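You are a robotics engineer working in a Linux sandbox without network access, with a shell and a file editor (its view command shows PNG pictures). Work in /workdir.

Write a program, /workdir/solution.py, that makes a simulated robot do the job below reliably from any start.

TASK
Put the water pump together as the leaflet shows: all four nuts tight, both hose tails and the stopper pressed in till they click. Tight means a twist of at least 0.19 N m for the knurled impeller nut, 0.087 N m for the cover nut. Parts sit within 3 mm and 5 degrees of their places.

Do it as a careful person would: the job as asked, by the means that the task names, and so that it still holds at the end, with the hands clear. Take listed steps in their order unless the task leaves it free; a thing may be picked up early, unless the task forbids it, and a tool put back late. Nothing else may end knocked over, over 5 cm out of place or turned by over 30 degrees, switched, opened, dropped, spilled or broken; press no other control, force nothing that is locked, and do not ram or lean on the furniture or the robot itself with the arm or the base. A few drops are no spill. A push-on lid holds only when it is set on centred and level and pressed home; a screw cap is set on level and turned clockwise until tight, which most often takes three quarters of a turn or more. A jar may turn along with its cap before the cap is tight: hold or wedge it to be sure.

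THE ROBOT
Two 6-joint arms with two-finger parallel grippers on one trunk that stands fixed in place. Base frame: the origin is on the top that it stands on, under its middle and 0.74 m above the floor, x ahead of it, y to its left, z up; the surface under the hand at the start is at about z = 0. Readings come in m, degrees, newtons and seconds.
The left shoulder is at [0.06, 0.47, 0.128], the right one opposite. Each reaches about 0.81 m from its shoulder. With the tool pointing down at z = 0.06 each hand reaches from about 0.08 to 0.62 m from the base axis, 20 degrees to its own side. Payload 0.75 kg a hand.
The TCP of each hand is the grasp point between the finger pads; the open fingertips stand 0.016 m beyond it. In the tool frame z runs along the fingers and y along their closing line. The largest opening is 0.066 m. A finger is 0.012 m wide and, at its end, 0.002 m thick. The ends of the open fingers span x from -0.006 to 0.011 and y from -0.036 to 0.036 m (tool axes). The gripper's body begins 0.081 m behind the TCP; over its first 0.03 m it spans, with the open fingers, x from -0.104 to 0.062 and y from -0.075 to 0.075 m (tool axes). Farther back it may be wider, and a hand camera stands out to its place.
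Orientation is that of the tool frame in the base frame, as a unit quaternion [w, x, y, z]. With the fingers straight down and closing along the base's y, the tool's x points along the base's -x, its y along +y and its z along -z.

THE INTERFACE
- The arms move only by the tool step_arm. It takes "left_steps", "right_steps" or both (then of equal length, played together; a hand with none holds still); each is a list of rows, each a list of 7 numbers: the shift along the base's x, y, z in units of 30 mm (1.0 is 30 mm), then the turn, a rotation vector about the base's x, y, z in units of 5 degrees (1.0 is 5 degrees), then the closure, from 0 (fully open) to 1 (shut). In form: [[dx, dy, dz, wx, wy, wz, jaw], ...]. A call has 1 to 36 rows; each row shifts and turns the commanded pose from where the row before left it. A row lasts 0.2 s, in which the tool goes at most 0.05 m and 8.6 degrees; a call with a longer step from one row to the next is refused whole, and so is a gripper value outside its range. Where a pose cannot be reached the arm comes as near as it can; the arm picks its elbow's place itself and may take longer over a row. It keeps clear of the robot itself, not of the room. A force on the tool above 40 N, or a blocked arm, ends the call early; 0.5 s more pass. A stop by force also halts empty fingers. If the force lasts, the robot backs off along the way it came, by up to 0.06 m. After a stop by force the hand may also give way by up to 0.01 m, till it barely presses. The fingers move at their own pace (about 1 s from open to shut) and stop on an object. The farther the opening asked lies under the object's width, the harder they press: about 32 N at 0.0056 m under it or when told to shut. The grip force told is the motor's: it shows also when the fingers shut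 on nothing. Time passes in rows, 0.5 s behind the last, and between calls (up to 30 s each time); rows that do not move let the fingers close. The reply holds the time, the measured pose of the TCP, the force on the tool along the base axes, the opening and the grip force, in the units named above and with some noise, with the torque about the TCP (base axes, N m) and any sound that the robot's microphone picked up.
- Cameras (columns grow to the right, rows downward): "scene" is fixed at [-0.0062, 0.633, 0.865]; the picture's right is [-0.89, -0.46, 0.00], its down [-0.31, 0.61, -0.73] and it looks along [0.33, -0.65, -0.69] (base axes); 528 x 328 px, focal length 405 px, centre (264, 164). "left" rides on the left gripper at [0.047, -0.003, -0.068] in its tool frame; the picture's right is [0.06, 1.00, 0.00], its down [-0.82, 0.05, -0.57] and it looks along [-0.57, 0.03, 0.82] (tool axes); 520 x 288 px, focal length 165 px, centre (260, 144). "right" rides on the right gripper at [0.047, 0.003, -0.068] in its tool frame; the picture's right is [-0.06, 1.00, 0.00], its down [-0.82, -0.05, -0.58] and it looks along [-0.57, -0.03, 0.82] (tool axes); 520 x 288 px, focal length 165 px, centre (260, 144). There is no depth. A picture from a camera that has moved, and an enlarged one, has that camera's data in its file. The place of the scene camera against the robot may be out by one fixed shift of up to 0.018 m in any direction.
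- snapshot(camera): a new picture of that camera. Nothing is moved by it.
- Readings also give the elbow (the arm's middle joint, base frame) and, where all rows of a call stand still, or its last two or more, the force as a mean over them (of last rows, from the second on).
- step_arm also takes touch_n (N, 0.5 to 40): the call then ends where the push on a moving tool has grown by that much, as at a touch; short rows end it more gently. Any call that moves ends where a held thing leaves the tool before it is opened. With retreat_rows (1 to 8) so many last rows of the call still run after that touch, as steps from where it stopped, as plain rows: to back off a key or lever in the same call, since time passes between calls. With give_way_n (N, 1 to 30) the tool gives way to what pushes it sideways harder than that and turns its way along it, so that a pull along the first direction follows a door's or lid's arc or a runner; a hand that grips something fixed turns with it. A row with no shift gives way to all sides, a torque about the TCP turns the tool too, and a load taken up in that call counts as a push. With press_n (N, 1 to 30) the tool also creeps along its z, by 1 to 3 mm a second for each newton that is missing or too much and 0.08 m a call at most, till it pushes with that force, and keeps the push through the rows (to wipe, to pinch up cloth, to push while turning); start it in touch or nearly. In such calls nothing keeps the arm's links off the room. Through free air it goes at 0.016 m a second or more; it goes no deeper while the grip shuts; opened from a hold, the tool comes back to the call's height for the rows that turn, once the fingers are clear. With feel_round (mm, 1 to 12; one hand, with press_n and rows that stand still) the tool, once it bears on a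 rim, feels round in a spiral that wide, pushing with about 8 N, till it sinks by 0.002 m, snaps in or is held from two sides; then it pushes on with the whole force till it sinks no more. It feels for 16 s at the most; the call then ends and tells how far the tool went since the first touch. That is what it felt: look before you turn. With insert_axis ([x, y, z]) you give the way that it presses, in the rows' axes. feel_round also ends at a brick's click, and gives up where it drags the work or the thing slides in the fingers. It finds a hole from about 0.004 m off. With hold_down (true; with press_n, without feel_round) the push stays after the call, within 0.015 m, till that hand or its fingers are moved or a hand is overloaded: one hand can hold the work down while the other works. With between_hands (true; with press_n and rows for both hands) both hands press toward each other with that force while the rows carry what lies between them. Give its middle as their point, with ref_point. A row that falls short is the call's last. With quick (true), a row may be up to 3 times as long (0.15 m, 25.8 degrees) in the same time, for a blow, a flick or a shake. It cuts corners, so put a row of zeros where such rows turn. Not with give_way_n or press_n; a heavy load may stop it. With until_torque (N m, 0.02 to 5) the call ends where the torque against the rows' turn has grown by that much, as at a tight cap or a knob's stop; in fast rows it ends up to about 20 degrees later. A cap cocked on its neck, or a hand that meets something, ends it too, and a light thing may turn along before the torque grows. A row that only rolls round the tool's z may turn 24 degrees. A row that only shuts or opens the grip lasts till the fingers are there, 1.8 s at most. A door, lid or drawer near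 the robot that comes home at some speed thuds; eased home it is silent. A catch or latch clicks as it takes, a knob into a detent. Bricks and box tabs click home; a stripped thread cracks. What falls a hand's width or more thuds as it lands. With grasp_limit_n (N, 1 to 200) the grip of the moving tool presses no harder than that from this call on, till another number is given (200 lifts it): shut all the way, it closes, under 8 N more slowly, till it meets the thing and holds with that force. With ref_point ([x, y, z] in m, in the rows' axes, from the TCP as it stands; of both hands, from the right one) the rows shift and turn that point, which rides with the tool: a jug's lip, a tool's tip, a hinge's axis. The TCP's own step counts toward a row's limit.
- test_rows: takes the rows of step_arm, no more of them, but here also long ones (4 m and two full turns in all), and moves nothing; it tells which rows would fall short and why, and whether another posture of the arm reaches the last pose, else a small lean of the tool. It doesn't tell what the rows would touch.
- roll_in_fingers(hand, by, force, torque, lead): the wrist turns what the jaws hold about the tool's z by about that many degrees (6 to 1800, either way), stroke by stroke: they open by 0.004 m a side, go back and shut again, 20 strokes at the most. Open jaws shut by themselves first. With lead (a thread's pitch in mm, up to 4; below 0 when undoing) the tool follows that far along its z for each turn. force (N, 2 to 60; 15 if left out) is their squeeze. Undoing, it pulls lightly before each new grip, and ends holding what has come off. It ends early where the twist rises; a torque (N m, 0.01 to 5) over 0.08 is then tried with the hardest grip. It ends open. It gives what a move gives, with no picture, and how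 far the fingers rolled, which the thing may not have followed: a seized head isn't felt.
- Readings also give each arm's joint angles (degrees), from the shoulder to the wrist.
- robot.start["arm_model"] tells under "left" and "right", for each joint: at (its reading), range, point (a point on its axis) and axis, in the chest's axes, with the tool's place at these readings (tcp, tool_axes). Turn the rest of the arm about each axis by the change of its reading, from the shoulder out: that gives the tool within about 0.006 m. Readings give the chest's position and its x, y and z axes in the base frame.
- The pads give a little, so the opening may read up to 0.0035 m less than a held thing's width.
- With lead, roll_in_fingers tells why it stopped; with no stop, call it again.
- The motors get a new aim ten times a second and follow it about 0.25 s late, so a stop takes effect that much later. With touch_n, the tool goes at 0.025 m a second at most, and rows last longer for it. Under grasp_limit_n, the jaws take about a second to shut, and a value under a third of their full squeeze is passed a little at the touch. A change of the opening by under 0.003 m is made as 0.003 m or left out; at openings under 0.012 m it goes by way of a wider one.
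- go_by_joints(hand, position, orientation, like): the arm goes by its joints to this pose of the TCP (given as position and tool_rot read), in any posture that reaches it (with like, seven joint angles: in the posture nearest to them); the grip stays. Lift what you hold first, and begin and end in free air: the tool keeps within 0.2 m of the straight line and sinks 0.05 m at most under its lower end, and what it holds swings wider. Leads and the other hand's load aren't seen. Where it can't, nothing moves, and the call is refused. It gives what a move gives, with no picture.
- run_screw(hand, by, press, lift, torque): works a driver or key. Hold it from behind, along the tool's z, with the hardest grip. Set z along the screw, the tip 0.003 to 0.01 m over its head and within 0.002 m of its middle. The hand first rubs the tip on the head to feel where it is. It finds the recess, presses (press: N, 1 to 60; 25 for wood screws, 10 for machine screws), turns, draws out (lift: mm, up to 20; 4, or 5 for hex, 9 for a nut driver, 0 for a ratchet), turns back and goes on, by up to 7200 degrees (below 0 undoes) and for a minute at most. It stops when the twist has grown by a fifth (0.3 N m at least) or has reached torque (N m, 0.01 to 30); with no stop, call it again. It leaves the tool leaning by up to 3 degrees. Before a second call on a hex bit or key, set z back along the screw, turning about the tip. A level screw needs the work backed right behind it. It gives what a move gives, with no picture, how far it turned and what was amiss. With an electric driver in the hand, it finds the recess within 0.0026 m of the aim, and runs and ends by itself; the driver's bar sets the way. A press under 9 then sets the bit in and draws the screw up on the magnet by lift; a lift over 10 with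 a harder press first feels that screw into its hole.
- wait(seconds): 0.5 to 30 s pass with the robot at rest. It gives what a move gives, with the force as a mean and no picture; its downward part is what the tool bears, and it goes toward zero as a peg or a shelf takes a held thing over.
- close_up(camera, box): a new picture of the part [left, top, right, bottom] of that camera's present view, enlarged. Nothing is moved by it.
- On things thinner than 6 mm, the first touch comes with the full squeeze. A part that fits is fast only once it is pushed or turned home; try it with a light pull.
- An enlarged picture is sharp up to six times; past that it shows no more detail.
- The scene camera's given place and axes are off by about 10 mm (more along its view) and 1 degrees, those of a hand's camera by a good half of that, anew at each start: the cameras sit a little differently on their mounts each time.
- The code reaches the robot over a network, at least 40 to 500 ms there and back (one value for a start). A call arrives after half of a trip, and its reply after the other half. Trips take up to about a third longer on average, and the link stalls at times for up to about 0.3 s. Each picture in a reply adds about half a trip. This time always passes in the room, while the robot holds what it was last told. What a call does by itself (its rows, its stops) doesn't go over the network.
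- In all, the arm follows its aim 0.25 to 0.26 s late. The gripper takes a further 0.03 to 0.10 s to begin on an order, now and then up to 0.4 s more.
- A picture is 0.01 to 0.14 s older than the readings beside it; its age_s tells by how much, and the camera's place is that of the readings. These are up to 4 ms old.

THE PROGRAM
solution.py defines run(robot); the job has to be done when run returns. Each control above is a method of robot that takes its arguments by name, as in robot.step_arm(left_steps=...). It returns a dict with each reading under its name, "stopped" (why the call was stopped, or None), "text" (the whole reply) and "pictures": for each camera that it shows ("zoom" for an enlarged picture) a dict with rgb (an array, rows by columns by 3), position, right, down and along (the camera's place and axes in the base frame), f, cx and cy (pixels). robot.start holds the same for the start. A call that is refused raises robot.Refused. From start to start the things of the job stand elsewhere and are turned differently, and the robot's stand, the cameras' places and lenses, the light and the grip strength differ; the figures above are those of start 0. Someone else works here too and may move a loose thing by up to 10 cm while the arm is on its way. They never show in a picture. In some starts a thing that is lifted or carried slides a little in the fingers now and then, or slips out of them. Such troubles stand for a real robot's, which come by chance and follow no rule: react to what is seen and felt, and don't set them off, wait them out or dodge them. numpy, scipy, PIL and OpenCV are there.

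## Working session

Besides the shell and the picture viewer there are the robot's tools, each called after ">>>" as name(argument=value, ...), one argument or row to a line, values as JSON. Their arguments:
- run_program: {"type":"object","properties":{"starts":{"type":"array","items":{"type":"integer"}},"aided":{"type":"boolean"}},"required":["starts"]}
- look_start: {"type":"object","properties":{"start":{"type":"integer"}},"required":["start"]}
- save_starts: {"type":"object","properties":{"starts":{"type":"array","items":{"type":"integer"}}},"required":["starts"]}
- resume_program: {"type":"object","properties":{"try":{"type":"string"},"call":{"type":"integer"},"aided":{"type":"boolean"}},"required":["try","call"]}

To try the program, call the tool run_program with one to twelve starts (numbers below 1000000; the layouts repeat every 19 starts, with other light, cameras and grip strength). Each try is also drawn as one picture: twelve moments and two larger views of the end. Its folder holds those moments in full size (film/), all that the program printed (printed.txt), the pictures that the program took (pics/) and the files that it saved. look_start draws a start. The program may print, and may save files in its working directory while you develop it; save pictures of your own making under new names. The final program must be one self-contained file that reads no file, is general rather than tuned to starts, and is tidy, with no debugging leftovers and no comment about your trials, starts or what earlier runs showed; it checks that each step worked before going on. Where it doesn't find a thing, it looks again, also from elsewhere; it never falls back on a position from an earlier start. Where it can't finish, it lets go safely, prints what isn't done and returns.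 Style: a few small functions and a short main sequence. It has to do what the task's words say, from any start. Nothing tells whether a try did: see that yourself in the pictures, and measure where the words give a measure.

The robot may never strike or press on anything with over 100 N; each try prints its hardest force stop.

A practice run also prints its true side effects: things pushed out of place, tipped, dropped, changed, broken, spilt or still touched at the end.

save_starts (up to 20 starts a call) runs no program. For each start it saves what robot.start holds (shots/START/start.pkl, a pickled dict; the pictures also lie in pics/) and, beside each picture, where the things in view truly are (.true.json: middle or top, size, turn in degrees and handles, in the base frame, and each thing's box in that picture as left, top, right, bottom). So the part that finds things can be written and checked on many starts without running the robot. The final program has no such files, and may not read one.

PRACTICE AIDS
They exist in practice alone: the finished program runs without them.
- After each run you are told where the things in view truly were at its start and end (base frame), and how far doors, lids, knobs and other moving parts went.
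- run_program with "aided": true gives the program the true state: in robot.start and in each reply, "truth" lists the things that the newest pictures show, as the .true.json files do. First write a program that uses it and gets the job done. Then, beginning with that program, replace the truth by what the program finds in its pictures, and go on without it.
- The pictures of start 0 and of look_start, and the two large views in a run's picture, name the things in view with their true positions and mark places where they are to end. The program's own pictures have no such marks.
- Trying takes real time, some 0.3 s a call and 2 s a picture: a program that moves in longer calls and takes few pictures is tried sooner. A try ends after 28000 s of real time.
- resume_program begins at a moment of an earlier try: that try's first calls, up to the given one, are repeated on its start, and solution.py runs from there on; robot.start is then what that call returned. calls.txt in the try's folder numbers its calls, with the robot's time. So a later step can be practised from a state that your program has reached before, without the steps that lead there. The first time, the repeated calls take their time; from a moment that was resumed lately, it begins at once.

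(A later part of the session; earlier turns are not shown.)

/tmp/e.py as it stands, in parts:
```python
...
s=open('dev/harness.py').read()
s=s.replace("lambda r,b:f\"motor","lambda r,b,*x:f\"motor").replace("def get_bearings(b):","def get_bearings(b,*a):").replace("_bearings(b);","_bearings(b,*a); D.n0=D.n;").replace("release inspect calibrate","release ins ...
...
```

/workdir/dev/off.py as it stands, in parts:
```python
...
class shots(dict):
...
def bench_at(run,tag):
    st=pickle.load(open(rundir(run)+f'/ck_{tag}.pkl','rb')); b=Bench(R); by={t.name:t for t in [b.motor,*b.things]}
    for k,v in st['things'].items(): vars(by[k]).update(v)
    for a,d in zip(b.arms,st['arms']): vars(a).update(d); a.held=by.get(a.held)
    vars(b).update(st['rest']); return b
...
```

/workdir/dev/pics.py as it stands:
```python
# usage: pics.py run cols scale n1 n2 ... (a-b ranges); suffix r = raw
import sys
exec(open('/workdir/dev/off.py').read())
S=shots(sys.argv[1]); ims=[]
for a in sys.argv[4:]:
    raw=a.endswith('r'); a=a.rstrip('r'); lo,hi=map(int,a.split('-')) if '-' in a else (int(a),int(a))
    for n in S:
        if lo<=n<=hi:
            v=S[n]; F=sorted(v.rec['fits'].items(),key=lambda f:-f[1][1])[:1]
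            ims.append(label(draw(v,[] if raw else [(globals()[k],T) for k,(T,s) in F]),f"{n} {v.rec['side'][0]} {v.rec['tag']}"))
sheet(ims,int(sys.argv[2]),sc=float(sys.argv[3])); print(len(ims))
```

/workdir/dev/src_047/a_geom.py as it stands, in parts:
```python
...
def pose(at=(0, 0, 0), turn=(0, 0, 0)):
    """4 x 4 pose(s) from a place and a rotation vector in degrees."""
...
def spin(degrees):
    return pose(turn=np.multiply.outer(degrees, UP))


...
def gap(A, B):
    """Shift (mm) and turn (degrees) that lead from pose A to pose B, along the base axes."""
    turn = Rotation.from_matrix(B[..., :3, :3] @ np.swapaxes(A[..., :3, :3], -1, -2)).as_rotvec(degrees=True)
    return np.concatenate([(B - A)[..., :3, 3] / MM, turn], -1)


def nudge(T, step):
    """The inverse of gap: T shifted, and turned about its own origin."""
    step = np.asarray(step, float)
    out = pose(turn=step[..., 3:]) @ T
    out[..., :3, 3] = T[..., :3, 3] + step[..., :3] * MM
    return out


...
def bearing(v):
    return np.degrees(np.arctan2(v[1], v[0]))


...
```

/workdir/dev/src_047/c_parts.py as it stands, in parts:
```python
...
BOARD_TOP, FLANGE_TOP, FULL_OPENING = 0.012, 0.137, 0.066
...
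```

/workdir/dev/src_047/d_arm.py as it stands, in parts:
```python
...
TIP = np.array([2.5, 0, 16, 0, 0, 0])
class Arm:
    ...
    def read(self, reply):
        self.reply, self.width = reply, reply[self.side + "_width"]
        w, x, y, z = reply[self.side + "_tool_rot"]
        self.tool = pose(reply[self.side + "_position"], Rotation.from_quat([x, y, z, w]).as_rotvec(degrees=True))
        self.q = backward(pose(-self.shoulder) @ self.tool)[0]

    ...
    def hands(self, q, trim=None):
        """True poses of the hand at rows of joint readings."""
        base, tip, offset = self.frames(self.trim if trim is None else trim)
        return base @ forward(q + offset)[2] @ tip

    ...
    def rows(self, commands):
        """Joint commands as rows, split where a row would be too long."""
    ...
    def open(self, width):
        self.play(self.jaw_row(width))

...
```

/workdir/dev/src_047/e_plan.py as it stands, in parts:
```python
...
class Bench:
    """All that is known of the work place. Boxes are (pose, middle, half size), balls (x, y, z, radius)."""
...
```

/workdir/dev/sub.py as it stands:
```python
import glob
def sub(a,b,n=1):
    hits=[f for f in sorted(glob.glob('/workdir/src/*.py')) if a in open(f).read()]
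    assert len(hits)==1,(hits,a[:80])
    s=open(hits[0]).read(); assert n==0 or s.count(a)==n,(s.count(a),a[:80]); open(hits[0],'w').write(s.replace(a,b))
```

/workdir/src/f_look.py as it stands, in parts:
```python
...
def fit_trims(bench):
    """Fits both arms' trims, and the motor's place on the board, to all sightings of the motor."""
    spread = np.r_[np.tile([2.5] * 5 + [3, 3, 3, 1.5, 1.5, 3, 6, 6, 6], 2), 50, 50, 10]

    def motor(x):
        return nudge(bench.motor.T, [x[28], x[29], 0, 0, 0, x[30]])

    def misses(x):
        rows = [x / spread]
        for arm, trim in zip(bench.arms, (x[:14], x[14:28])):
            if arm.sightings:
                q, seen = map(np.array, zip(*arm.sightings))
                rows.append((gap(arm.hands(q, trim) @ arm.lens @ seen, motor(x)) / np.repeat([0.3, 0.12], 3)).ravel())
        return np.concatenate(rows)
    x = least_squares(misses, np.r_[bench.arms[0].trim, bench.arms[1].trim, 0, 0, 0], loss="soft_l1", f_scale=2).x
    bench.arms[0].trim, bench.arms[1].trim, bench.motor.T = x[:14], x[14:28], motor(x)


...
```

>>> run_program(
  starts=[84,86,87,88,89,90,91,92,93,94,95,96],
  aided=true,
)

```text
start 84: the program ran to its end; ended at 300 s after 145 calls; force stops 0; side effects: none; picture: runs/047_start84/film.png
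truly, at the start (base frame, m): ceramic seal ring middle [0.236, 0.354, 0.014], turned -104.0 degrees; sprung shaft seal middle [0.442, 0.267, 0.019], turned 15.0 degrees; brass impeller middle [0.154, 0.101, 0.019], turned 118.0 degrees; pump gasket middle [0.35, 0.245, 0.026], turned -90.0 degrees; pump cover middle [0.348, -0.358, 0.045], turned 108.0 degrees; inlet strainer middle [0.123, 0.028, 0.012], turned 95.0 degrees; knurled impeller nut middle [0.239, 0.144, 0.018], turned 103.0 degrees; cover nut middle [0.303, -0.104, 0.017], turned -173.0 degrees; cover nut middle [0.23, -0.103, 0.017], turned -174.0 degrees; black hose tail middle [0.162, -0.067, 0.026], turned -78.0 degrees; orange hose tail middle [0.285, -0.21, 0.026], turned 93.0 degrees; priming stopper middle [0.418, -0.059, 0.019], turned 112.0 degrees; pump motor middle [0.28, 0.0, 0.098], turned -90.0 degrees; gasket rest middle [0.35, 0.245, 0.018], turned -90.0 degrees; pump leaflet middle [0.594, 0.13, 0.145], turned -90.0 degrees; pump work board middle [0.425, 0.0, 0.006], turned -90.0 degrees
truly, at the end (base frame, m): ceramic seal ring middle [0.236, 0.354, 0.014], turned -104.0 degrees; sprung shaft seal middle [0.442, 0.267, 0.019], turned 15.0 degrees; brass impeller middle [0.154, 0.101, 0.019], turned 118.0 degrees; pump gasket middle [0.35, 0.245, 0.026], turned -90.0 degrees; pump cover middle [0.348, -0.358, 0.045], turned 108.0 degrees; inlet strainer middle [0.123, 0.028, 0.012], turned 95.0 degrees; knurled impeller nut middle [0.239, 0.144, 0.018], turned 103.0 degrees; black hose tail middle [0.162, -0.067, 0.026], turned -78.0 degrees; orange hose tail middle [0.285, -0.21, 0.026], turned 93.0 degrees; priming stopper middle [0.418, -0.059, 0.019], turned 112.0 degrees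; gasket rest middle [0.35, 0.245, 0.018], turned -90.0 degrees
Stopped, as attempt to get argmin of an empty sequence. Not done: ceramic ring, shaft seal, impeller, impeller nut, gasket, cover, cover nut 1, cover nut 2, cover nut 3, stopper, black hose tail, orange hose tail, strainer.
 real 257

start 86: the program ran to its end; ended at 3458 s after 1533 calls; force stops 0; side effects: none; picture: runs/047_start86/film.png
truly, at the start (base frame, m): ceramic seal ring middle [0.308, -0.236, 0.016], turned 131.0 degrees; sprung shaft seal middle [0.48, 0.02, 0.019], turned 0.0 degrees; brass impeller middle [0.278, 0.268, 0.019], turned -14.0 degrees; pump gasket middle [0.4, 0.195, 0.026], turned -90.0 degrees; pump cover middle [0.362, -0.37, 0.046], turned -83.0 degrees; inlet strainer middle [0.29, 0.197, 0.028], turned 8.0 degrees; knurled impeller nut middle [0.241, 0.101, 0.018], turned -17.0 degrees; cover nut middle [0.334, 0.044, 0.017], turned -175.0 degrees; cover nut middle [0.185, -0.004, 0.005], turned -117.0 degrees; cover nut middle [0.216, -0.093, 0.017], turned -176.0 degrees; black hose tail middle [0.374, -0.226, 0.026], turned 158.0 degrees; orange hose tail middle [0.22, -0.284, 0.026], turned 139.0 degrees; priming stopper middle [0.276, -0.163, 0.019], turned -128.0 degrees; pump motor middle [0.33, -0.05, 0.098], turned -90.0 degrees; gasket rest middle [0.4, 0.195, 0.018], turned -90.0 degrees; pump work board middle [0.475, -0.05, 0.006], turned -90.0 degrees
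truly, at the end (base frame, m): ceramic seal ring middle [0.33, -0.05, 0.141], turned -68.0 degrees; sprung shaft seal middle [0.331, -0.049, 0.153], turned -55.0 degrees; brass impeller middle [0.331, -0.049, 0.166], turned 96.0 degrees; pump gasket middle [0.329, -0.049, 0.138], turned 90.0 degrees; pump cover middle [0.329, -0.05, 0.174], turned -90.0 degrees; inlet strainer middle [0.329, -0.033, 0.234], turned -83.0 degrees; knurled impeller nut middle [0.33, -0.049, 0.179], turned -103.0 degrees; cover nut middle [0.306, -0.092, 0.157], turned -95.0 degrees; black hose tail middle [0.33, -0.032, 0.217], turned -58.0 degrees; orange hose tail middle [0.329, -0.067, 0.217], turned -113.0 degrees; priming stopper middle [0.353, -0.05, 0.207], turned -151.0 degrees
D 0:k2p1!1 D 1:k3p1P1!1 2:p1 3:k2p1s1!1 D 4:k2p1!1 D 5:k2p1!1 D 6:k3p1s1!2 7:k2p3s1 8:k2p1s1 9:k2p1P1 D 10:k3p1P1!2 11:p1P1 12:p1 real 4045

start 87: the program ran to its end; ended at 3351 s after 1454 calls; force stops 0; side effects: none; picture: runs/047_start87/film.png
truly, at the start (base frame, m): ceramic seal ring middle [0.33, -0.135, 0.016], turned 39.0 degrees; sprung shaft seal middle [0.441, 0.254, 0.019], turned -77.0 degrees; brass impeller middle [0.14, 0.299, 0.016], turned -159.0 degrees; pump gasket middle [0.35, 0.245, 0.026], turned -90.0 degrees; pump cover middle [0.301, -0.307, 0.046], turned 0.0 degrees; inlet strainer middle [0.401, 0.114, 0.028], turned 7.0 degrees; knurled impeller nut middle [0.196, -0.146, 0.018], turned -10.0 degrees; cover nut middle [0.182, -0.093, 0.017], turned -175.0 degrees; cover nut middle [0.162, -0.003, 0.017], turned -175.0 degrees; black hose tail middle [0.214, -0.295, 0.026], turned 1.0 degrees; orange hose tail middle [0.243, -0.19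, 0.026], turned 36.0 degrees; priming stopper middle [0.303, -0.212, 0.019], turned 136.0 degrees; pump motor middle [0.28, 0.0, 0.098], turned -90.0 degrees; nut driver middle [0.45, -0.2, 0.027], turned -90.0 degrees; gasket rest middle [0.35, 0.245, 0.018], turned -90.0 degrees; pump work board middle [0.425, 0.0, 0.006], turned -90.0 degrees
truly, at the end (base frame, m): ceramic seal ring middle [0.202, 0.164, 0.016], turned 170.0 degrees; sprung shaft seal middle [0.441, 0.254, 0.019], turned -77.0 degrees; brass impeller middle [0.14, 0.299, 0.016], turned -159.0 degrees; pump gasket middle [0.28, 0.001, 0.138], turned 150.0 degrees; pump cover middle [0.279, 0.0, 0.174], turned -91.0 degrees; inlet strainer middle [0.279, 0.017, 0.234], turned 39.0 degrees; knurled impeller nut middle [0.196, -0.146, 0.018], turned -10.0 degrees; cover nut middle [0.256, 0.043, 0.157], turned 148.0 degrees; cover nut middle [0.329, 0.0, 0.157], turned -63.0 degrees; cover nut middle [0.255, -0.042, 0.157], turned 102.0 degrees; black hose tail middle [0.279, 0.017, 0.217], turned -168.0 degrees; orange hose tail middle [0.279, -0.018, 0.217], turned -104.0 degrees; priming stopper middle [0.303, -0.001, 0.207], turned -53.0 degrees; gasket rest middle [0.35, 0.245, 0.018], turned -90.0 degrees
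SKIP 0:k18!10 4:p1 5:p1 6:k2p16s1 7:p1s1 8:k2p2s1 9:p2P1 10:p1P1 11:p1P1 12:p1 real 3629

start 88: the program ran to its end; ended at 3065 s after 1482 calls; force stops 2, the hardest at 44 N; side effects: none; picture: runs/047_start88/film.png
truly, at the start (base frame, m): ceramic seal ring middle [0.137, 0.315, 0.004], turned -56.0 degrees; sprung shaft seal middle [0.173, -0.102, 0.019], turned 162.0 degrees; brass impeller middle [0.141, 0.199, 0.016], turned 115.0 degrees; pump gasket middle [0.35, 0.195, 0.026], turned -90.0 degrees; pump cover middle [0.328, -0.318, 0.046], turned -95.0 degrees; inlet strainer middle [0.252, 0.15, 0.028], turned -150.0 degrees; knurled impeller nut middle [0.28, 0.312, 0.012], turned 173.0 degrees; cover nut middle [0.16, -0.237, 0.017], turned -175.0 degrees; cover nut middle [0.314, -0.413, 0.005], turned -150.0 degrees; black hose tail middle [0.119, -0.008, 0.014], turned -166.0 degrees; orange hose tail middle [0.13, -0.318, 0.015], turned -127.0 degrees; priming stopper middle [0.363, -0.207, 0.019], turned 169.0 degrees; gasket rest middle [0.35, 0.195, 0.018], turned -90.0 degrees; pump motor middle [0.28, -0.05, 0.098], turned -90.0 degrees; pump leaflet middle [0.594, 0.08, 0.145], turned -90.0 degrees; nut driver middle [0.45, -0.25, 0.027], turned -90.0 degrees
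truly, at the end (base frame, m): brass impeller middle [0.231, -0.033, 0.145], turned 170.0 degrees; pump gasket middle [0.271, -0.029, 0.148], turned -84.0 degrees; pump cover middle [0.286, -0.049, 0.18], turned -89.0 degrees; inlet strainer middle [0.253, 0.15, 0.028], turned -150.0 degrees; knurled impeller nut middle [0.28, 0.312, 0.012], turned 173.0 degrees; cover nut middle [0.161, -0.237, 0.017], turned 179.0 degrees; cover nut middle [0.314, -0.413, 0.005], turned -150.0 degrees; black hose tail middle [0.119, -0.008, 0.014], turned -166.0 degrees; orange hose tail middle [0.131, -0.317, 0.015], turned -132.0 degrees; priming stopper middle [0.363, -0.207, 0.019], turned 169.0 degrees; pump motor middle [0.281, -0.049, 0.098], turned -90.0 degrees; pump work board middle [0.426, -0.049, 0.006], turned -90.0 degrees; gasket rest middle [0.343, 0.195, 0.018], turned -88.0 degrees; nut driver middle [0.451, -0.25, 0.027], turned -90.0 degrees; pump leaflet middle [0.594, 0.08, 0.145], turned -90.0 degrees
D 0:k10p1!9 1:p1P1 D SKIP 2:!7 4:p10!1 D SKIP 5:k2p1P16!6 ABORT real 3799

start 89: the program ran to its end; ended at 1334 s after 563 calls; force stops 5, the hardest at 40 N; side effects: wet end cover is still touched; picture: runs/047_start89/film.png
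truly, at the start (base frame, m): ceramic seal ring middle [0.217, -0.14, 0.016], turned -28.0 degrees; sprung shaft seal middle [0.39, 0.174, 0.019], turned -117.0 degrees; brass impeller middle [0.165, 0.32, 0.019], turned -18.0 degrees; pump gasket middle [0.35, 0.295, 0.026], turned -90.0 degrees; pump cover middle [0.35, -0.205, 0.046], turned -90.0 degrees; inlet strainer middle [0.137, 0.199, 0.016], turned -129.0 degrees; knurled impeller nut middle [0.44, 0.114, 0.018], turned 158.0 degrees; cover nut middle [0.165, -0.009, 0.017], turned -177.0 degrees; cover nut middle [0.407, 0.029, 0.017], turned -176.0 degrees; cover nut middle [0.296, -0.109, 0.017], turned -177.0 degrees; black hose tail middle [0.383, -0.055, 0.026], turned -69.0 degrees; orange hose tail middle [0.159, -0.274, 0.026], turned 49.0 degrees; priming stopper middle [0.156, -0.218, 0.019], turned 61.0 degrees; pump motor middle [0.28, 0.05, 0.098], turned -90.0 degrees; pump work board middle [0.425, 0.05, 0.006], turned -90.0 degrees; nut driver middle [0.45, -0.15, 0.027], turned -90.0 degrees
truly, at the end (base frame, m): ceramic seal ring middle [0.28, 0.049, 0.141], turned 69.0 degrees; sprung shaft seal middle [0.28, 0.049, 0.153], turned 7.0 degrees; pump gasket middle [0.279, 0.05, 0.139], turned 150.0 degrees; pump cover middle [0.348, -0.1, 0.096], turned -110.0 degrees; inlet strainer middle [0.137, 0.199, 0.016], turned -129.0 degrees; knurled impeller nut middle [0.28, 0.05, 0.179], turned -109.0 degrees; cover nut middle [0.165, -0.009, 0.017], turned -177.0 degrees; cover nut middle [0.407, 0.029, 0.017], turned -176.0 degrees; cover nut middle [0.296, -0.109, 0.017], turned -177.0 degrees; black hose tail middle [0.378, -0.057, 0.026], turned -159.0 degrees; orange hose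 tail middle [0.159, -0.274, 0.026], turned -37.0 degrees; priming stopper middle [0.154, -0.217, 0.019], turned 148.0 degrees; pump motor middle [0.28, 0.05, 0.098], turned -90.0 degrees; nut driver middle [0.45, -0.15, 0.027], turned -90.0 degrees; pump work board middle [0.425, 0.05, 0.006], turned -90.0 degrees; pump leaflet middle [0.594, 0.18, 0.145], turned -90.0 degrees
0:p1 1:p1P1 D 2:k2p1!1 3:p1s1 4:p1 SKIP 5:k2!12 ABORT real 1332

start 90: the program ran to its end; ended at 3222 s after 1423 calls; force stops 2, the hardest at 46 N; side effects: none; picture: runs/047_start90/film.png
truly, at the start (base frame, m): ceramic seal ring middle [0.266, 0.172, 0.016], turned -84.0 degrees; sprung shaft seal middle [0.329, 0.19, 0.019], turned 179.0 degrees; brass impeller middle [0.14, 0.34, 0.016], turned 164.0 degrees; pump gasket middle [0.35, 0.295, 0.026], turned -90.0 degrees; pump cover middle [0.346, -0.222, 0.046], turned 19.0 degrees; inlet strainer middle [0.212, 0.347, 0.028], turned 36.0 degrees; knurled impeller nut middle [0.223, -0.121, 0.018], turned 97.0 degrees; cover nut middle [0.169, -0.131, 0.017], turned -176.0 degrees; cover nut middle [0.432, 0.036, 0.017], turned -176.0 degrees; cover nut middle [0.18, 0.125, 0.017], turned -175.0 degrees; black hose tail middle [0.403, 0.17, 0.026], turned -17.0 degrees; orange hose tail middle [0.435, 0.083, 0.026], turned -29.0 degrees; priming stopper middle [0.352, -0.123, 0.019], turned 134.0 degrees; pump motor middle [0.28, 0.05, 0.098], turned -90.0 degrees; gasket rest middle [0.35, 0.295, 0.018], turned -90.0 degrees; pump leaflet middle [0.594, 0.18, 0.145], turned -90.0 degrees
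truly, at the end (base frame, m): ceramic seal ring middle [0.281, 0.05, 0.141], turned -86.0 degrees; sprung shaft seal middle [0.281, 0.049, 0.153], turned -24.0 degrees; pump gasket middle [0.281, 0.05, 0.138], turned 90.0 degrees; pump cover middle [0.28, 0.051, 0.174], turned -90.0 degrees; inlet strainer middle [0.28, 0.068, 0.234], turned 134.0 degrees; cover nut middle [0.256, 0.092, 0.157], turned 101.0 degrees; cover nut middle [0.256, 0.008, 0.157], turned 164.0 degrees; black hose tail middle [0.28, 0.069, 0.217], turned 34.0 degrees; orange hose tail middle [0.28, 0.034, 0.217], turned -149.0 degrees; priming stopper middle [0.304, 0.051, 0.207], turned 134.0 degrees; gasket rest middle [0.35, 0.295, 0.018], turned -90.0 degrees
0:p1 1:p1P1 D 2:k7!7 3:p1s1 D 4:k4p1!3 D 5:k4p1!1 6:p2s1 7:p1s1 8:k2p1s1 9:p1P1 10:k2p1P1!1 11:k2p1P1 12:p1 real 3795

start 91: the program ran to its end; ended at 2720 s after 1248 calls; force stops 0; side effects: none; picture: runs/047_start91/film.png
truly, at the start (base frame, m): ceramic seal ring middle [0.38, 0.055, 0.016], turned -166.0 degrees; sprung shaft seal middle [0.214, 0.29, 0.019], turned -88.0 degrees; brass impeller middle [0.234, 0.221, 0.019], turned -34.0 degrees; pump gasket middle [0.4, 0.195, 0.026], turned -90.0 degrees; pump cover middle [0.302, -0.336, 0.046], turned -112.0 degrees; inlet strainer middle [0.217, -0.12, 0.028], turned -15.0 degrees; knurled impeller nut middle [0.468, 0.074, 0.018], turned 55.0 degrees; cover nut middle [0.203, -0.394, 0.017], turned 46.0 degrees; black hose tail middle [0.182, -0.174, 0.015], turned 129.0 degrees; orange hose tail middle [0.466, -0.049, 0.026], turned -174.0 degrees; priming stopper middle [0.435, -0.39, 0.019], turned -119.0 degrees; pump motor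 middle [0.33, -0.05, 0.098], turned -90.0 degrees; nut driver middle [0.5, -0.25, 0.027], turned -90.0 degrees; pump work board middle [0.475, -0.05, 0.006], turned -90.0 degrees; gasket rest middle [0.4, 0.195, 0.018], turned -90.0 degrees
truly, at the end (base frame, m): ceramic seal ring middle [0.33, -0.05, 0.141], turned -128.0 degrees; brass impeller middle [0.33, -0.05, 0.166], turned 171.0 degrees; pump gasket middle [0.329, -0.049, 0.138], turned 151.0 degrees; pump cover middle [0.329, -0.049, 0.174], turned -90.0 degrees; inlet strainer middle [0.329, -0.032, 0.234], turned 61.0 degrees; knurled impeller nut middle [0.33, -0.05, 0.179], turned 75.0 degrees; cover nut middle [0.306, -0.008, 0.157], turned 150.0 degrees; cover nut middle [0.306, -0.092, 0.157], turned -179.0 degrees; black hose tail middle [0.329, -0.032, 0.217], turned 154.0 degrees; orange hose tail middle [0.329, -0.067, 0.217], turned -65.0 degrees; priming stopper middle [0.353, -0.049, 0.207], turned -180.0 degrees
0:p1 1:p1P1 2:p1 3:p1s2!1 4:p1 5:p1 6:p1s1 7:k2p1s1 8:k2p1s1 9:p2P1 10:p2P1 11:k2p1P1 12:p1 real 3444

start 92: the program ran to its end; ended at 5538 s after 2470 calls; force stops 1, the hardest at 50 N; side effects: none; picture: runs/047_start92/film.png
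truly, at the start (base frame, m): ceramic seal ring middle [0.476, 0.221, 0.016], turned 48.0 degrees; sprung shaft seal middle [0.208, -0.013, 0.019], turned -90.0 degrees; brass impeller middle [0.263, 0.405, 0.017], turned 26.0 degrees; pump gasket middle [0.4, 0.295, 0.026], turned -90.0 degrees; pump cover middle [0.189, -0.25, 0.045], turned -3.0 degrees; inlet strainer middle [0.332, 0.432, 0.012], turned -174.0 degrees; knurled impeller nut middle [0.47, 0.067, 0.018], turned 40.0 degrees; cover nut middle [0.237, 0.187, 0.017], turned -177.0 degrees; cover nut middle [0.318, -0.236, 0.017], turned -176.0 degrees; black hose tail middle [0.431, 0.148, 0.026], turned -102.0 degrees; orange hose tail middle [0.453, -0.117, 0.026], turned -107.0 degrees; priming stopper middle [0.442, -0.071, 0.019], turned 60.0 degrees; pump motor middle [0.33, 0.05, 0.098], turned -90.0 degrees; gasket rest middle [0.4, 0.295, 0.018], turned -90.0 degrees; pump work board middle [0.475, 0.05, 0.006], turned -90.0 degrees; pump leaflet middle [0.644, 0.18, 0.145], turned -90.0 degrees
truly, at the end (base frame, m): ceramic seal ring middle [0.33, 0.049, 0.141], turned -27.0 degrees; sprung shaft seal middle [0.259, 0.163, 0.019], turned 113.0 degrees; brass impeller middle [0.263, 0.405, 0.017], turned 26.0 degrees; pump gasket middle [0.33, 0.05, 0.139], turned 151.0 degrees; pump cover middle [0.33, 0.05, 0.174], turned -89.0 degrees; inlet strainer middle [0.33, 0.067, 0.234], turned 15.0 degrees; knurled impeller nut middle [0.47, 0.067, 0.018], turned 40.0 degrees; cover nut middle [0.321, 0.235, 0.017], turned 45.0 degrees; cover nut middle [0.39, -0.277, 0.017], turned -110.0 degrees; cover nut middle [0.213, -0.116, 0.017], turned -157.0 degrees; black hose tail middle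 [0.33, 0.067, 0.217], turned -73.0 degrees; orange hose tail middle [0.33, 0.032, 0.217], turned -46.0 degrees; gasket rest middle [0.4, 0.295, 0.018], turned -90.0 degrees
D 0:k7p1!2 D SKIP 1:k2p25!1 D 4:!1 D 5:k2p1!1 SKIP 6:k18!4 SKIP 7:k18!3 SKIP 8:k19!3 9:k2p1P1 D 10:k4p1P1!2 D 11:k3p1P1!1 D 12:k2p1!1 real 5361

start 93: the program ran to its end; ended at 3440 s after 1465 calls; force stops 0; side effects: none; picture: runs/047_start93/film.png
truly, at the start (base frame, m): ceramic seal ring middle [0.318, -0.148, 0.016], turned 128.0 degrees; sprung shaft seal middle [0.138, 0.084, 0.012], turned -70.0 degrees; brass impeller middle [0.431, 0.128, 0.019], turned 172.0 degrees; pump gasket middle [0.35, 0.245, 0.026], turned -90.0 degrees; pump cover middle [0.212, -0.33, 0.046], turned 68.0 degrees; inlet strainer middle [0.166, -0.069, 0.028], turned -11.0 degrees; knurled impeller nut middle [0.16, 0.214, 0.018], turned -68.0 degrees; cover nut middle [0.236, 0.159, 0.017], turned -174.0 degrees; cover nut middle [0.268, 0.12, 0.017], turned -174.0 degrees; cover nut middle [0.437, -0.028, 0.017], turned -175.0 degrees; black hose tail middle [0.334, -0.218, 0.026], turned 140.0 degrees; orange hose tail middle [0.392, 0.007, 0.026], turned 158.0 degrees; priming stopper middle [0.394, -0.123, 0.019], turned 178.0 degrees; pump motor middle [0.28, 0.0, 0.098], turned -90.0 degrees; gasket rest middle [0.35, 0.245, 0.018], turned -90.0 degrees; nut driver middle [0.45, -0.2, 0.027], turned -90.0 degrees
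truly, at the end (base frame, m): brass impeller middle [0.281, 0.0, 0.166], turned 125.0 degrees; pump gasket middle [0.279, 0.001, 0.138], turned 150.0 degrees; pump cover middle [0.28, 0.001, 0.174], turned -91.0 degrees; inlet strainer middle [0.28, 0.02, 0.234], turned 22.0 degrees; cover nut middle [0.329, 0.0, 0.157], turned 36.0 degrees; cover nut middle [0.256, 0.043, 0.157], turned 145.0 degrees; cover nut middle [0.256, -0.042, 0.157], turned -177.0 degrees; black hose tail middle [0.28, 0.019, 0.217], turned -168.0 degrees; orange hose tail middle [0.28, -0.016, 0.217], turned -90.0 degrees; priming stopper middle [0.304, 0.001, 0.207], turned -152.0 degrees; gasket rest middle [0.35, 0.245, 0.018], turned -90.0 degrees
0:p1 1:p1P1 2:p1 SKIP 3:p1s10!10 4:p1 5:p1 6:p2s4!3 7:p1s1 8:k2p1s1 9:p1P1 10:p1P1 11:k2p1P1 12:p1 real 4027

start 94: the program ran to its end; ended at 3658 s after 1427 calls; force stops 0; side effects: none; picture: runs/047_start94/film.png
truly, at the start (base frame, m): ceramic seal ring middle [0.435, 0.074, 0.016], turned 15.0 degrees; sprung shaft seal middle [0.325, 0.132, 0.019], turned 107.0 degrees; brass impeller middle [0.238, 0.321, 0.019], turned 43.0 degrees; pump gasket middle [0.35, 0.245, 0.026], turned -90.0 degrees; pump cover middle [0.35, -0.255, 0.046], turned -90.0 degrees; inlet strainer middle [0.164, -0.11, 0.028], turned -5.0 degrees; knurled impeller nut middle [0.142, -0.021, 0.012], turned -94.0 degrees; cover nut middle [0.416, -0.133, 0.017], turned -177.0 degrees; cover nut middle [0.229, -0.251, 0.017], turned -176.0 degrees; black hose tail middle [0.153, -0.23, 0.026], turned 150.0 degrees; orange hose tail middle [0.37, 0.106, 0.026], turned 6.0 degrees; priming stopper middle [0.265, -0.254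, 0.019], turned -165.0 degrees; pump motor middle [0.28, 0.0, 0.098], turned -90.0 degrees; gasket rest middle [0.35, 0.245, 0.018], turned -90.0 degrees; pump work board middle [0.425, 0.0, 0.006], turned -90.0 degrees; nut driver middle [0.45, -0.2, 0.027], turned -90.0 degrees
truly, at the end (base frame, m): ceramic seal ring middle [0.281, 0.0, 0.141], turned 7.0 degrees; sprung shaft seal middle [0.28, 0.001, 0.153], turned 142.0 degrees; brass impeller middle [0.28, 0.0, 0.166], turned 133.0 degrees; pump gasket middle [0.279, 0.001, 0.138], turned 150.0 degrees; pump cover middle [0.279, 0.001, 0.174], turned -90.0 degrees; inlet strainer middle [0.279, 0.018, 0.234], turned -160.0 degrees; cover nut middle [0.329, 0.0, 0.157], turned -105.0 degrees; cover nut middle [0.256, 0.043, 0.157], turned 133.0 degrees; cover nut middle [0.255, -0.042, 0.157], turned 123.0 degrees; black hose tail middle [0.279, 0.018, 0.217], turned -167.0 degrees; orange hose tail middle [0.279, -0.017, 0.217], turned 148.0 degrees; priming stopper middle [0.303, 0.001, 0.207], turned -134.0 degrees; gasket rest middle [0.35, 0.245, 0.018], turned -90.0 degrees
0:p1 1:p1P1 2:p1 3:k2p1s1 4:p1 5:k2p1!1 6:k2p2s1 7:p3s1 D 8:k3p1s1!6 9:p1P1 10:p1P1 D 11:k3p1P1!1 D 12:k2p1!6 real 4323

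start 95: the program ran to its end; ended at 3610 s after 1527 calls; force stops 0; side effects: none; picture: runs/047_start95/film.png
truly, at the start (base frame, m): ceramic seal ring middle [0.312, 0.094, 0.016], turned -84.0 degrees; sprung shaft seal middle [0.438, 0.002, 0.019], turned -85.0 degrees; brass impeller middle [0.202, 0.141, 0.019], turned 12.0 degrees; pump gasket middle [0.4, 0.095, 0.026], turned -90.0 degrees; pump cover middle [0.364, -0.424, 0.046], turned -46.0 degrees; inlet strainer middle [0.369, -0.277, 0.028], turned 25.0 degrees; knurled impeller nut middle [0.48, -0.179, 0.018], turned 180.0 degrees; cover nut middle [0.282, 0.016, 0.017], turned -177.0 degrees; cover nut middle [0.422, -0.238, 0.017], turned -177.0 degrees; cover nut middle [0.495, -0.133, 0.017], turned -176.0 degrees; black hose tail middle [0.17, -0.347, 0.014], turned 62.0 degrees; orange hose tail middle [0.491, -0.069, 0.026], turned 33.0 degrees; priming stopper middle [0.203, -0.145, 0.019], turned 133.0 degrees; pump motor middle [0.33, -0.15, 0.098], turned -90.0 degrees; pump work board middle [0.475, -0.15, 0.006], turned -90.0 degrees; nut driver middle [0.5, -0.35, 0.027], turned -90.0 degrees
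truly, at the end (base frame, m): ceramic seal ring middle [0.331, -0.149, 0.141], turned -114.0 degrees; sprung shaft seal middle [0.331, -0.149, 0.153], turned -39.0 degrees; pump gasket middle [0.33, -0.15, 0.138], turned -90.0 degrees; pump cover middle [0.331, -0.148, 0.174], turned -89.0 degrees; inlet strainer middle [0.369, -0.277, 0.028], turned 25.0 degrees; cover nut middle [0.379, -0.149, 0.157], turned 12.0 degrees; cover nut middle [0.306, -0.107, 0.157], turned 74.0 degrees; cover nut middle [0.306, -0.192, 0.157], turned 158.0 degrees; black hose tail middle [0.17, -0.347, 0.014], turned 62.0 degrees; orange hose tail middle [0.331, -0.166, 0.217], turned 163.0 degrees; priming stopper middle [0.355, -0.148, 0.207], turned -163.0 degrees; nut driver middle [0.5, -0.35, 0.027], turned -90.0 degrees; pump motor middle [0.33, -0.149, 0.098], turned -90.0 degrees
0:k2p1!1 1:p1P1 D 2:k2p1!1 3:p1s1 4:p6 5:p1 6:k2p1s1 D 7:k4p1s1!3 8:k2p1s1 9:k2p1P1 SKIP 10:k10!10 11:p1P1 real 3933

start 96: the program ran to its end; ended at 2644 s after 1296 calls; force stops 1, the hardest at 40 N; side effects: none; picture: runs/047_start96/film.png
truly, at the start (base frame, m): ceramic seal ring middle [0.205, 0.304, 0.016], turned 176.0 degrees; sprung shaft seal middle [0.224, 0.128, 0.019], turned 120.0 degrees; brass impeller middle [0.251, 0.384, 0.019], turned -95.0 degrees; pump gasket middle [0.4, 0.295, 0.026], turned -90.0 degrees; pump cover middle [0.316, -0.238, 0.046], turned 69.0 degrees; inlet strainer middle [0.341, 0.15, 0.028], turned 99.0 degrees; knurled impeller nut middle [0.493, 0.328, 0.018], turned 173.0 degrees; cover nut middle [0.273, -0.046, 0.017], turned -177.0 degrees; cover nut middle [0.202, -0.131, 0.017], turned 65.0 degrees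; cover nut middle [0.212, -0.267, 0.017], turned -177.0 degrees; black hose tail middle [0.182, 0.072, 0.013], turned 170.0 degrees; orange hose tail middle [0.429, -0.25, 0.026], turned -68.0 degrees; priming stopper middle [0.211, -0.313, 0.007], turned -107.0 degrees; pump motor middle [0.33, 0.05, 0.098], turned -90.0 degrees; gasket rest middle [0.4, 0.295, 0.018], turned -90.0 degrees; pump work board middle [0.475, 0.05, 0.006], turned -90.0 degrees
truly, at the end (base frame, m): brass impeller middle [0.331, 0.049, 0.166], turned 97.0 degrees; pump gasket middle [0.331, 0.05, 0.138], turned -90.0 degrees; pump cover middle [0.33, 0.049, 0.174], turned -91.0 degrees; inlet strainer middle [0.331, 0.066, 0.234], turned 145.0 degrees; knurled impeller nut middle [0.331, 0.049, 0.179], turned -31.0 degrees; cover nut middle [0.307, 0.092, 0.157], turned 178.0 degrees; cover nut middle [0.38, 0.049, 0.157], turned -76.0 degrees; cover nut middle [0.306, 0.007, 0.157], turned -177.0 degrees; black hose tail middle [0.33, 0.066, 0.217], turned 81.0 degrees; orange hose tail middle [0.33, 0.031, 0.217], turned -86.0 degrees; priming stopper middle [0.354, 0.048, 0.207], turned -4.0 degrees; gasket rest middle [0.4, 0.295, 0.018], turned -90.0 degrees
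0:p1 1:p1P1 2:p1 3:p1s1 4:p1 5:k2p1 6:p3s1 7:p1s1 8:k3p1s1!2 9:k2p1P1 10:p1P1 11:p2P1 12:p1 real 3597
```

```bash
cd /workdir; cp -r src dev/src_047; dev/ov 047 | grep -v '^start' -c; dev/ov 047 | sed -E 's/^(start[0-9]+).*/\1/' | cut -c1-120; W=160 dev/tr 84 0 50 | cut -c1-160 | head -24
```

```text
54
start84
     calibrate right camera does not find motor 68 
     calibrate ValueError(attempt to get argmin of an empty sequence 102,135 
start86
     travel dropped 223,291,574,640 x6
     locate impeller nut is not where it should be 441 
     check_hold cover nut 1 is not in fingers 754 
     locate black hose tail is not where it should be 1292 
start87
     play right hand lost its hold or fell short 217 
     arrive left hand does not get to its place 246 
     locate ceramic ring is not where it should be 295,332,367,402 x7
     check_hold ceramic ring is not in fingers 552 
start88
     travel dropped 213,526,1094 
     see_on_seat ceramic ring is not on pump 224,229,233,238 
     inspect ceramic ring is not on pump 238 
     locate ceramic ring is not where it should be 269,306,346 
     see_on_seat impeller is not on pump 537,540,545,550 
     inspect impeller is not on pump 550 
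     play right hand lost its hold or fell short 915 
     check_hold gasket is not in fingers 1070 
     play HeldUp(right arm was held up 1225,1342 
     secure cover does not go home 1247,1363,1468 
start89
     travel dropped 330 
     play HeldUp(left arm was held up 555,557,560,561 x6
     travel HeldUp(left arm was held up 555,557,560,561 x5
     travel GiveUp(HeldUp(left arm was held up 563 
start90
     arrive left hand does not get to its place 319,360,385,414 
     play left hand lost its hold or fell short 335,430 
     travel dropped 456,566,718 
     play HeldUp(left arm was held up 597,634 
     locate black hose tail is not where it should be 1257 
start91
     turn fingers have slipped off impeller nut 440 
start92
     travel dropped 213,369,790,816 x7
     locate ceramic ring is not where it should be 270 
     fetch cover nut 1 does not come to lie well 982,1095,1207 
     play HeldUp(left arm was held up 1280 
     fetch cover nut 2 does not come to lie well 1389,1504,1618 
     fetch cover nut 3 does not come to lie well 1801,1913,2024 
     locate black hose tail is not where it should be 2232 
start93
     turn fingers have slipped off impeller nut 418,465,510,533 x6
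     play left hand lost its hold or fell short 440,486,584,609 
     play right hand lost its hold or fell short 829,862 
     turn fingers have slipped off cover nut 1 900 
start94
     play right hand lost its hold or fell short 534 
     travel dropped 908,1203,1304 
     see_on_seat cover nut 3 is not on pump 919,924,928,932 
     inspect cover nut 3 is not on pump 932 
     see_on_seat strainer is not on pump 1314,1317,1323,1326 
     inspect strainer is not on pump 1326 
start95
     locate ceramic ring is not where it should be 254 
     travel dropped 377,827 
     check_hold cover nut 2 is not in fingers 847,870 
     play right hand lost its hold or fell short 1260,1306,1322,1343 x9
     arrive right hand does not get to its place 1289 
start96
     locate cover nut 3 is not where it should be 897 
     play HeldUp(right arm was held up 925 
 0 get_bearings 0
 17 sight_motor 0.63
 17 calibrate l
 19 sight_motor 0.91
 21 sight_motor 0.92
 34 calibrate r
 38 sight_motor 0.34
 40 sight_motor 0.35
 42 sight_motor 0.36
 44 sight_motor 0.36
 46 sight_motor 0.36
 48 sight_motor 0.36
 50 sight_motor 0.37
 File "solution.py", line 1737, in g
 try: r=f(*a,**k)
 ~^^^^^^^^
 File "solution.py", line 965, in calibrate
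 bench.go(arm, arm.nearest(poses))
 ~~~~~~~~~~~^^^^^^^
 File "solution.py", line 604, in nearest
 return poses[np.abs(self.joints(poses) - self.q).sum(1).argmin()]
 ~~~~~~~~~~~~~~~~~~~~~~~~~~~~~~~~~~~~~~~~~~~~~~~~~^^
ValueError: attempt to get argmin of an empty sequence
 File "solution.py", line 1737, in g
```

```bash
cd /workdir; python3 dev/pics.py 84 5 0.45 1-20 34-44 70-84; cat > /tmp/x.py <<'E'
exec(open('/workdir/dev/off.py').read())
b=Bench(R)
for st in '84 86 87 88 89 90 91 92 93 94 95 96'.split():
    S=shots(st); out=st
    for side,arm in zip(('left','right'),b.arms):
        ns=[n for n in S if S.get(n)['side']==side]; s=S.get(ns[2])
        out+=' %s'%np.round(gap(inv(nudge(np.eye(4),TIP))@arm.mount,inv(s['hand'])@s['T'])[:3])
    print(out)
E
python3 /tmp/x.py
```

```text
17
84 [ 1.  3. -2.] [-3.  8.  2.]
86 [-6.  5.  2.] [-6.  0.  5.]
87 [ 3.  9. -2.] [-2.  5. -0.]
88 [-9. -5.  3.] [-4.  5.  2.]
89 [-6.  6. 15.] [-5.  1.  6.]
90 [-2. -8.  8.] [-2. -2. -2.]
91 [-3. -1.  3.] [ 5. -4. -3.]
92 [-1.  4. -6.] [-9.  2.  5.]
93 [2. 3. 1.] [-8. -4.  3.]
94 [ 1.  4. -6.] [-0.  3. -3.]
95 [-5.  1.  2.] [-6.  4. 11.]
96 [-8. -2. 10.] [-2. -2.  1.]
```

View /tmp/v.png

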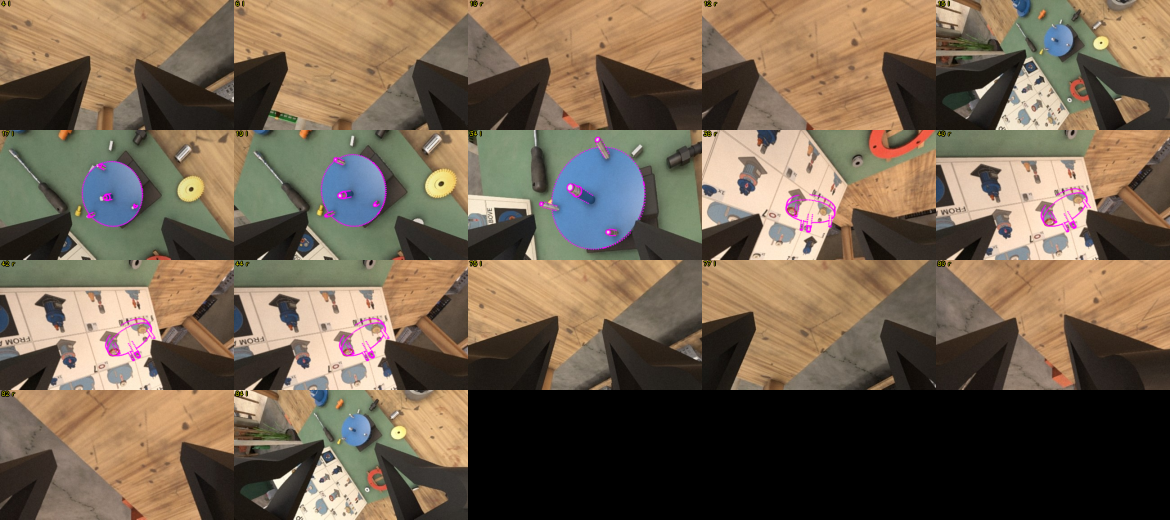

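```bash
cd /workdir; cat > /tmp/x.py <<'E'
exec(open('/workdir/dev/off.py').read())
S=shots('84')
for n in S:
    s=S.get(n)
    if 'MOTOR' in s['fits'] and (n<39 or 84<n<104):
        T,sh=s['fits']['MOTOR']; print(n,s['side'][0],round(sh,2),(T[:3,3]*1e3).round(),gap(np.eye(4),T)[3:].round(1),s['q'].round())
E
python3 /tmp/x.py
```

```text
17 l 0.63 [286.  28. 125.] [ 2.1 -3.2 -0.8] [ -61.   24.   49.   -8.   95. -104.]
19 l 0.91 [271.  19. 140.] [ 2.5  4.8 -0.4] [-60.  20.  59.  -8.  84. -99.]
21 l 0.92 [349.  82. 124.] [ 0.5  4.4 12.9] [-83.   7.  85.  36.  66.  81.]
23 l 0.51 [427. 106. 141.] [-1.1  1.3 20.7] [-52.  37.  44. -19.  95.  71.]
25 l 0.77 [430. 108. 140.] [-0.1  0.6 20. ] [-77.  15.  86.  34.  57. -56.]
27 l 0.93 [462. 136. 140.] [ 0.2  0.  24. ] [-73.  38.  43.  19.  96. -22.]
29 l 0.9 [479. 149. 137.] [-0.   0.3 25.9] [-84.  33.  60.  40.  87. 141.]
32 l 0.91 [480. 150. 138.] [ 0.   0.  26.3] [-49.  16.  84. -33.  58. -32.]
34 l 0.92 [480. 152. 137.] [ 0.2  0.  26.5] [ -64.    9.   92.    2.   44. -136.]
38 r 0.34 [556. 224. 138.] [ 6.5  4.2 24.5] [55. 47. 30.  1. 63. -1.]
86 l 0.65 [286.  28. 125.] [ 2.  -3.2 -0.1] [ -61.   24.   49.   -8.   94. -104.]
88 l 0.91 [271.  20. 141.] [ 2.6  4.7 -0.5] [ -60.   21.   59.   -8.   84. -100.]
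91 l 0.85 [313.  54. 157.] [0.5 8.8 9.2] [-51.  33.  42. -13.  98. 119.]
93 l 0.81 [425.  96. 136.] [-0.4  0.  19.9] [-61.  10.  90.  -3.  45.   6.]
95 l 0.92 [476. 143. 137.] [ 0.   0.2 25.7] [-50.  16.  82. -32.  60. 147.]
97 l 0.9 [488. 157. 138.] [ 0.1  0.2 27.5] [-43.  33.  60. -39.  86.  -5.]
100 l 0.9 [488. 157. 137.] [-0.  -0.  27.2] [-83.  33.  60.  40.  87. 142.]
102 l 0.94 [489. 159. 136.] [ 0.  -0.  27.5] [-69.  29.  55.  12.  84.   9.]
```

```bash
cd /workdir; export OMP_NUM_THREADS=1; python3 - <<'E'
exec(open('dev/sub.py').read())
sub('''                rows.append((gap(arm.hands(q, trim) @ arm.lens @ seen, motor(x)) / np.repeat([0.3, 0.12], 3)).ravel())
''','''                miss = gap(inv(motor(x)) @ arm.hands(q, trim) @ arm.lens @ seen, np.eye(4)) / np.repeat([0.3, 0.12], 3)
                rows.append((miss / (1 + (miss ** 2).sum(1, keepdims=True) / 20) ** 0.35).ravel())
''')
sub(''', 0, 0, 0], loss="soft_l1", f_scale=2).x''',''', 0, 0, 0]).x''')
sub('''to all sightings of the motor."""''','''to all sightings of the motor; stray ones count little."""''')
E
cat > /tmp/x.py <<'E'
exec(open('/workdir/dev/off.py').read())
for st in '84 86 87 88 89 90 91 92 93 94 95 96'.split():
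    S=shots(st); b=Bench(R); tr=None
    for n in S:
        s=S.get(n)
        if 'MOTOR' in s['fits'] and n<58:
            T,sh=s['fits']['MOTOR']; arm=b.arms[s['side']=='right']; arm.lens=inv(s['hand'])@s['T']
            tr=tr or next((t['centre'] for t in s['truth'] if t['name']=='pump motor'),None)
            if sh>.55:
                if b.motor.T is None: b.motor.T=pose([*T[:2,3],FLANGE_TOP])@spin(bearing(T[:2,0]))
                arm.sightings.append((s['q'],inv(s['T'])@T)); fit_trims(b)
    res=[np.array([gap(a.hands(q)[0]@a.lens@s,b.motor.T) for q,s in a.sightings]) for a in b.arms if a.sightings]
    old='' if st=='84' else ((bench_at(st,'cal').motor.T[:2,3]-tr[:2])*1e3).round()
    print(st,((b.motor.T[:2,3]-tr[:2])*1e3).round(),old,round(bearing(b.motor.T[:2,0]),1),[(np.median(norm(r[:,:3],axis=1)).round(1),norm(r[:,:3],axis=1).max().round(1)) for r in res].__repr__().replace('np.float64',''),b.arms[0].trim[:5].round(1))
E
python3 /tmp/x.py
```

```text
84 [16. -2.]  0.1 [((0.3), (3.2))] [-0.  -0.  -0.1 -0.6 -4.7]
86 [3. 2.] [3. 2.] 0.4 [((0.3), (0.5)), ((0.3), (0.6))] [-0.3 -0.2  0.1  1.  -1.1]
87 [-3.  5.] [-3.  5.] 0.9 [((0.4), (0.6)), ((0.5), (1.1))] [ 0.4 -0.1  0.7  1.4  2.1]
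88 [5. 1.] [5. 0.] -0.0 [((0.4), (1.0)), ((0.5), (2.4))] [ 1.1 -0.2  0.4 -2.8 -1.3]
89 [-2.  3.] [-2.  2.] -0.3 [((0.3), (0.6)), ((0.5), (0.6))] [-0.6 -0.   0.4  1.8  0.2]
90 [ 5. -0.] [ 5. -0.] 0.7 [((0.4), (1.0)), ((0.2), (0.6))] [ 0.  -0.4 -0.1 -0.1 -1.5]
91 [-3.  0.] [-3.  0.] 0.2 [((0.3), (0.8)), ((0.5), (0.9))] [-0.2  0.2 -0.3  1.5  2.1]
92 [-1.  1.] [-1.  1.] -0.0 [((0.3), (0.3)), ((0.4), (1.2))] [ 1.  -0.2  0.5 -3.  -0.1]
93 [-7. -0.] [-6. -0.] 0.2 [((0.3), (0.5)), ((0.2), (0.4))] [ 0.9  0.3 -0.2 -1.5  3.5]
94 [ 5. -1.] [ 5. -1.] 0.1 [((0.3), (0.5)), ((0.3), (0.8))] [ 0.6 -0.1 -0.  -2.3 -1.7]
95 [-2.  3.] [-2.  3.] 0.5 [((0.4), (0.7)), ((0.2), (0.3))] [-0.1 -0.5 -0.2  0.4  1. ]
96 [ 0. -0.] [ 1. -0.] -0.6 [((0.3), (1.8)), ((0.2), (0.4))] [-1.2  0.3 -0.1  3.5 -0.5]
```

```bash
cd /workdir; W=140 dev/tr 87 200 335 'no place|come_clear|examine|sweep|release|recognise (shaft|imp|str)' | head -60
```

```text
 203 note_clutter balls 117 board [98 0.2 0] [227.2 350.3 12] scores [0.93, 0.96, 0.78, 0.62, 0.82, 0.73, 0.7, 0.61, 0.68, 0.86, 0.62, 0.86,
 203 CK 0 t 387.5 real 390
 203 #### ceramic ring
 203 plan ceramic ring 0 right lean 15/15 tip [0.5 0 5.1] open 42
 203 pick ceramic ring
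 208 sight r ceramic ring 24 0.86 [1 0.3 0 -0.4 0] true[-1 -7 -1] tilt 0/0
 209 arrive r [1.9 0.8 1.4] x1
 210 sight r ceramic ring 24 0.81 [-0.2 0.1 0 0 0.1] true[-1 -7 -1] tilt 0/0
 213 arrive r [0 0.5 -0.1] x3
 214 shut r 200 26.6
 216 sight r ceramic ring 24 0.71 [0 -0.4 0.2 -0.4 -0.2] true[-1 -7 0] tilt 0/0
 216 put_on r ceramic ring
 216 line_up r ceramic ring
 217 STOP step_arm stopped in row 15 (right hand): the held thing left the tool; the commanded pose is now the measured one
 217 TEXT heard: thud 
 217 !! play Failed('the right hand lost its hold or fell short')
 229 recognise ceramic ring [368.1 -47.2] 644 2 0.65 [367.4 -45.6 16.8] 
 229 plan ceramic ring 0.333 left lean 45/45 tip [0 0 2] open 42 RELAY [262.2 486.3 15]
 229 pick ceramic ring
 234 sight l ceramic ring 24 0.79 [-1.6 -2.3 -0.2 -0.6 0.1] 
 236 arrive l [0.3 -0.7 -1.2] x2
 237 sight l ceramic ring 24 0.75 [-0.2 0.4 0 0 -0.1] 
 246 !! arrive Failed('the left hand does not get to its place')
 257 recognise ceramic ring [368 -47.4] 644 2 0.67 [367.3 -45.5 16.3] 
 257 plan ceramic ring 0.667 left lean 45/45 tip [0 0 2] open 42 RELAY [216.2 306.1 27]
 257 pick ceramic ring
 262 sight l ceramic ring 24 0.78 [-1.9 -1.9 0.3 -0.7 -0.1] 
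 263 arrive l [-0.9 -0.8 0.5] x1
 264 sight l ceramic ring 24 0.74 [0.5 0.2 0.2 0.1 -0.1] 
 277 arrive l [-0.3 0.7 -1.6] x13
 278 shut l 200 26.7
 280 sight l ceramic ring 24 0.72 [-1.3 -1.7 -0.4 -0.2 -0.1] true[4 -5 -1] tilt 179/178
 280 set_down l
 283 arrive l [0.4 0.3 -0.9] x1
 287 touch_down l 5.87 29.3/2 27.0/3 26.2/7 25.8/10
 290 plan ceramic ring 0.667 left lean 58/30 tip [-2 0 3.5] open 42
 290 pick ceramic ring
 294 sight l ceramic ring 24 0.00 [-2.1 3.3 1.4 2.2 -0.9] true[16 8 -10] tilt 180/85
 295 sight l ceramic ring 72 0.00 [-7.5 1.2 -0.7 3 -1.5] true[21 10 -8] tilt 180/84
 295 !! locate Failed('the ceramic ring is not where it should be')
 304 recognise ceramic ring [222.8 330.7] 626 2 0.72 [223.5 329 15.6] true[8 -5 0] tilt 180/179
 304 plan ceramic ring 1 left lean 45/45 tip [0 0 2] open 42 RELAY [252.9 187.5 27]
 304 pick ceramic ring
 308 sight l ceramic ring 24 0.78 [0.5 -0.7 0 1.1 -0.2] true[7 -4 0] tilt 180/179
 309 arrive l [0 -1.2 1] x1
 310 sight l ceramic ring 24 0.75 [-0.2 -0.1 -0.1 0.2 -0.1] true[7 -4 0] tilt 180/179
 313 arrive l [0.5 -0.1 -0.1] x3
 314 shut l 200 26.7
 316 sight l ceramic ring 24 0.69 [0.3 1.9 0.1 1.1 -0.7] true[8 -5 1] tilt 179/178
 316 set_down l
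 319 arrive l [0.1 -0.8 1] x1
 323 touch_down l 3.99 39.9/2 36.5/4 36.4/8 36.3/8
 326 plan ceramic ring 1 left lean 45/45 tip [0 0 7] open 42 RELAY [191.1 209.8 12]
 326 pick ceramic ring
 331 sight l ceramic ring 24 0.00 [0.4 -0.5 1.3 0.2 -0.5] true[22 2 -11] tilt 180/89
 332 sight l ceramic ring 72 0.00 [16.2 7.4 -6.9 -3.3 8.5] true[6 -5 -2] tilt 180/98
 332 !! locate Failed('the ceramic ring is not where it should be')
```

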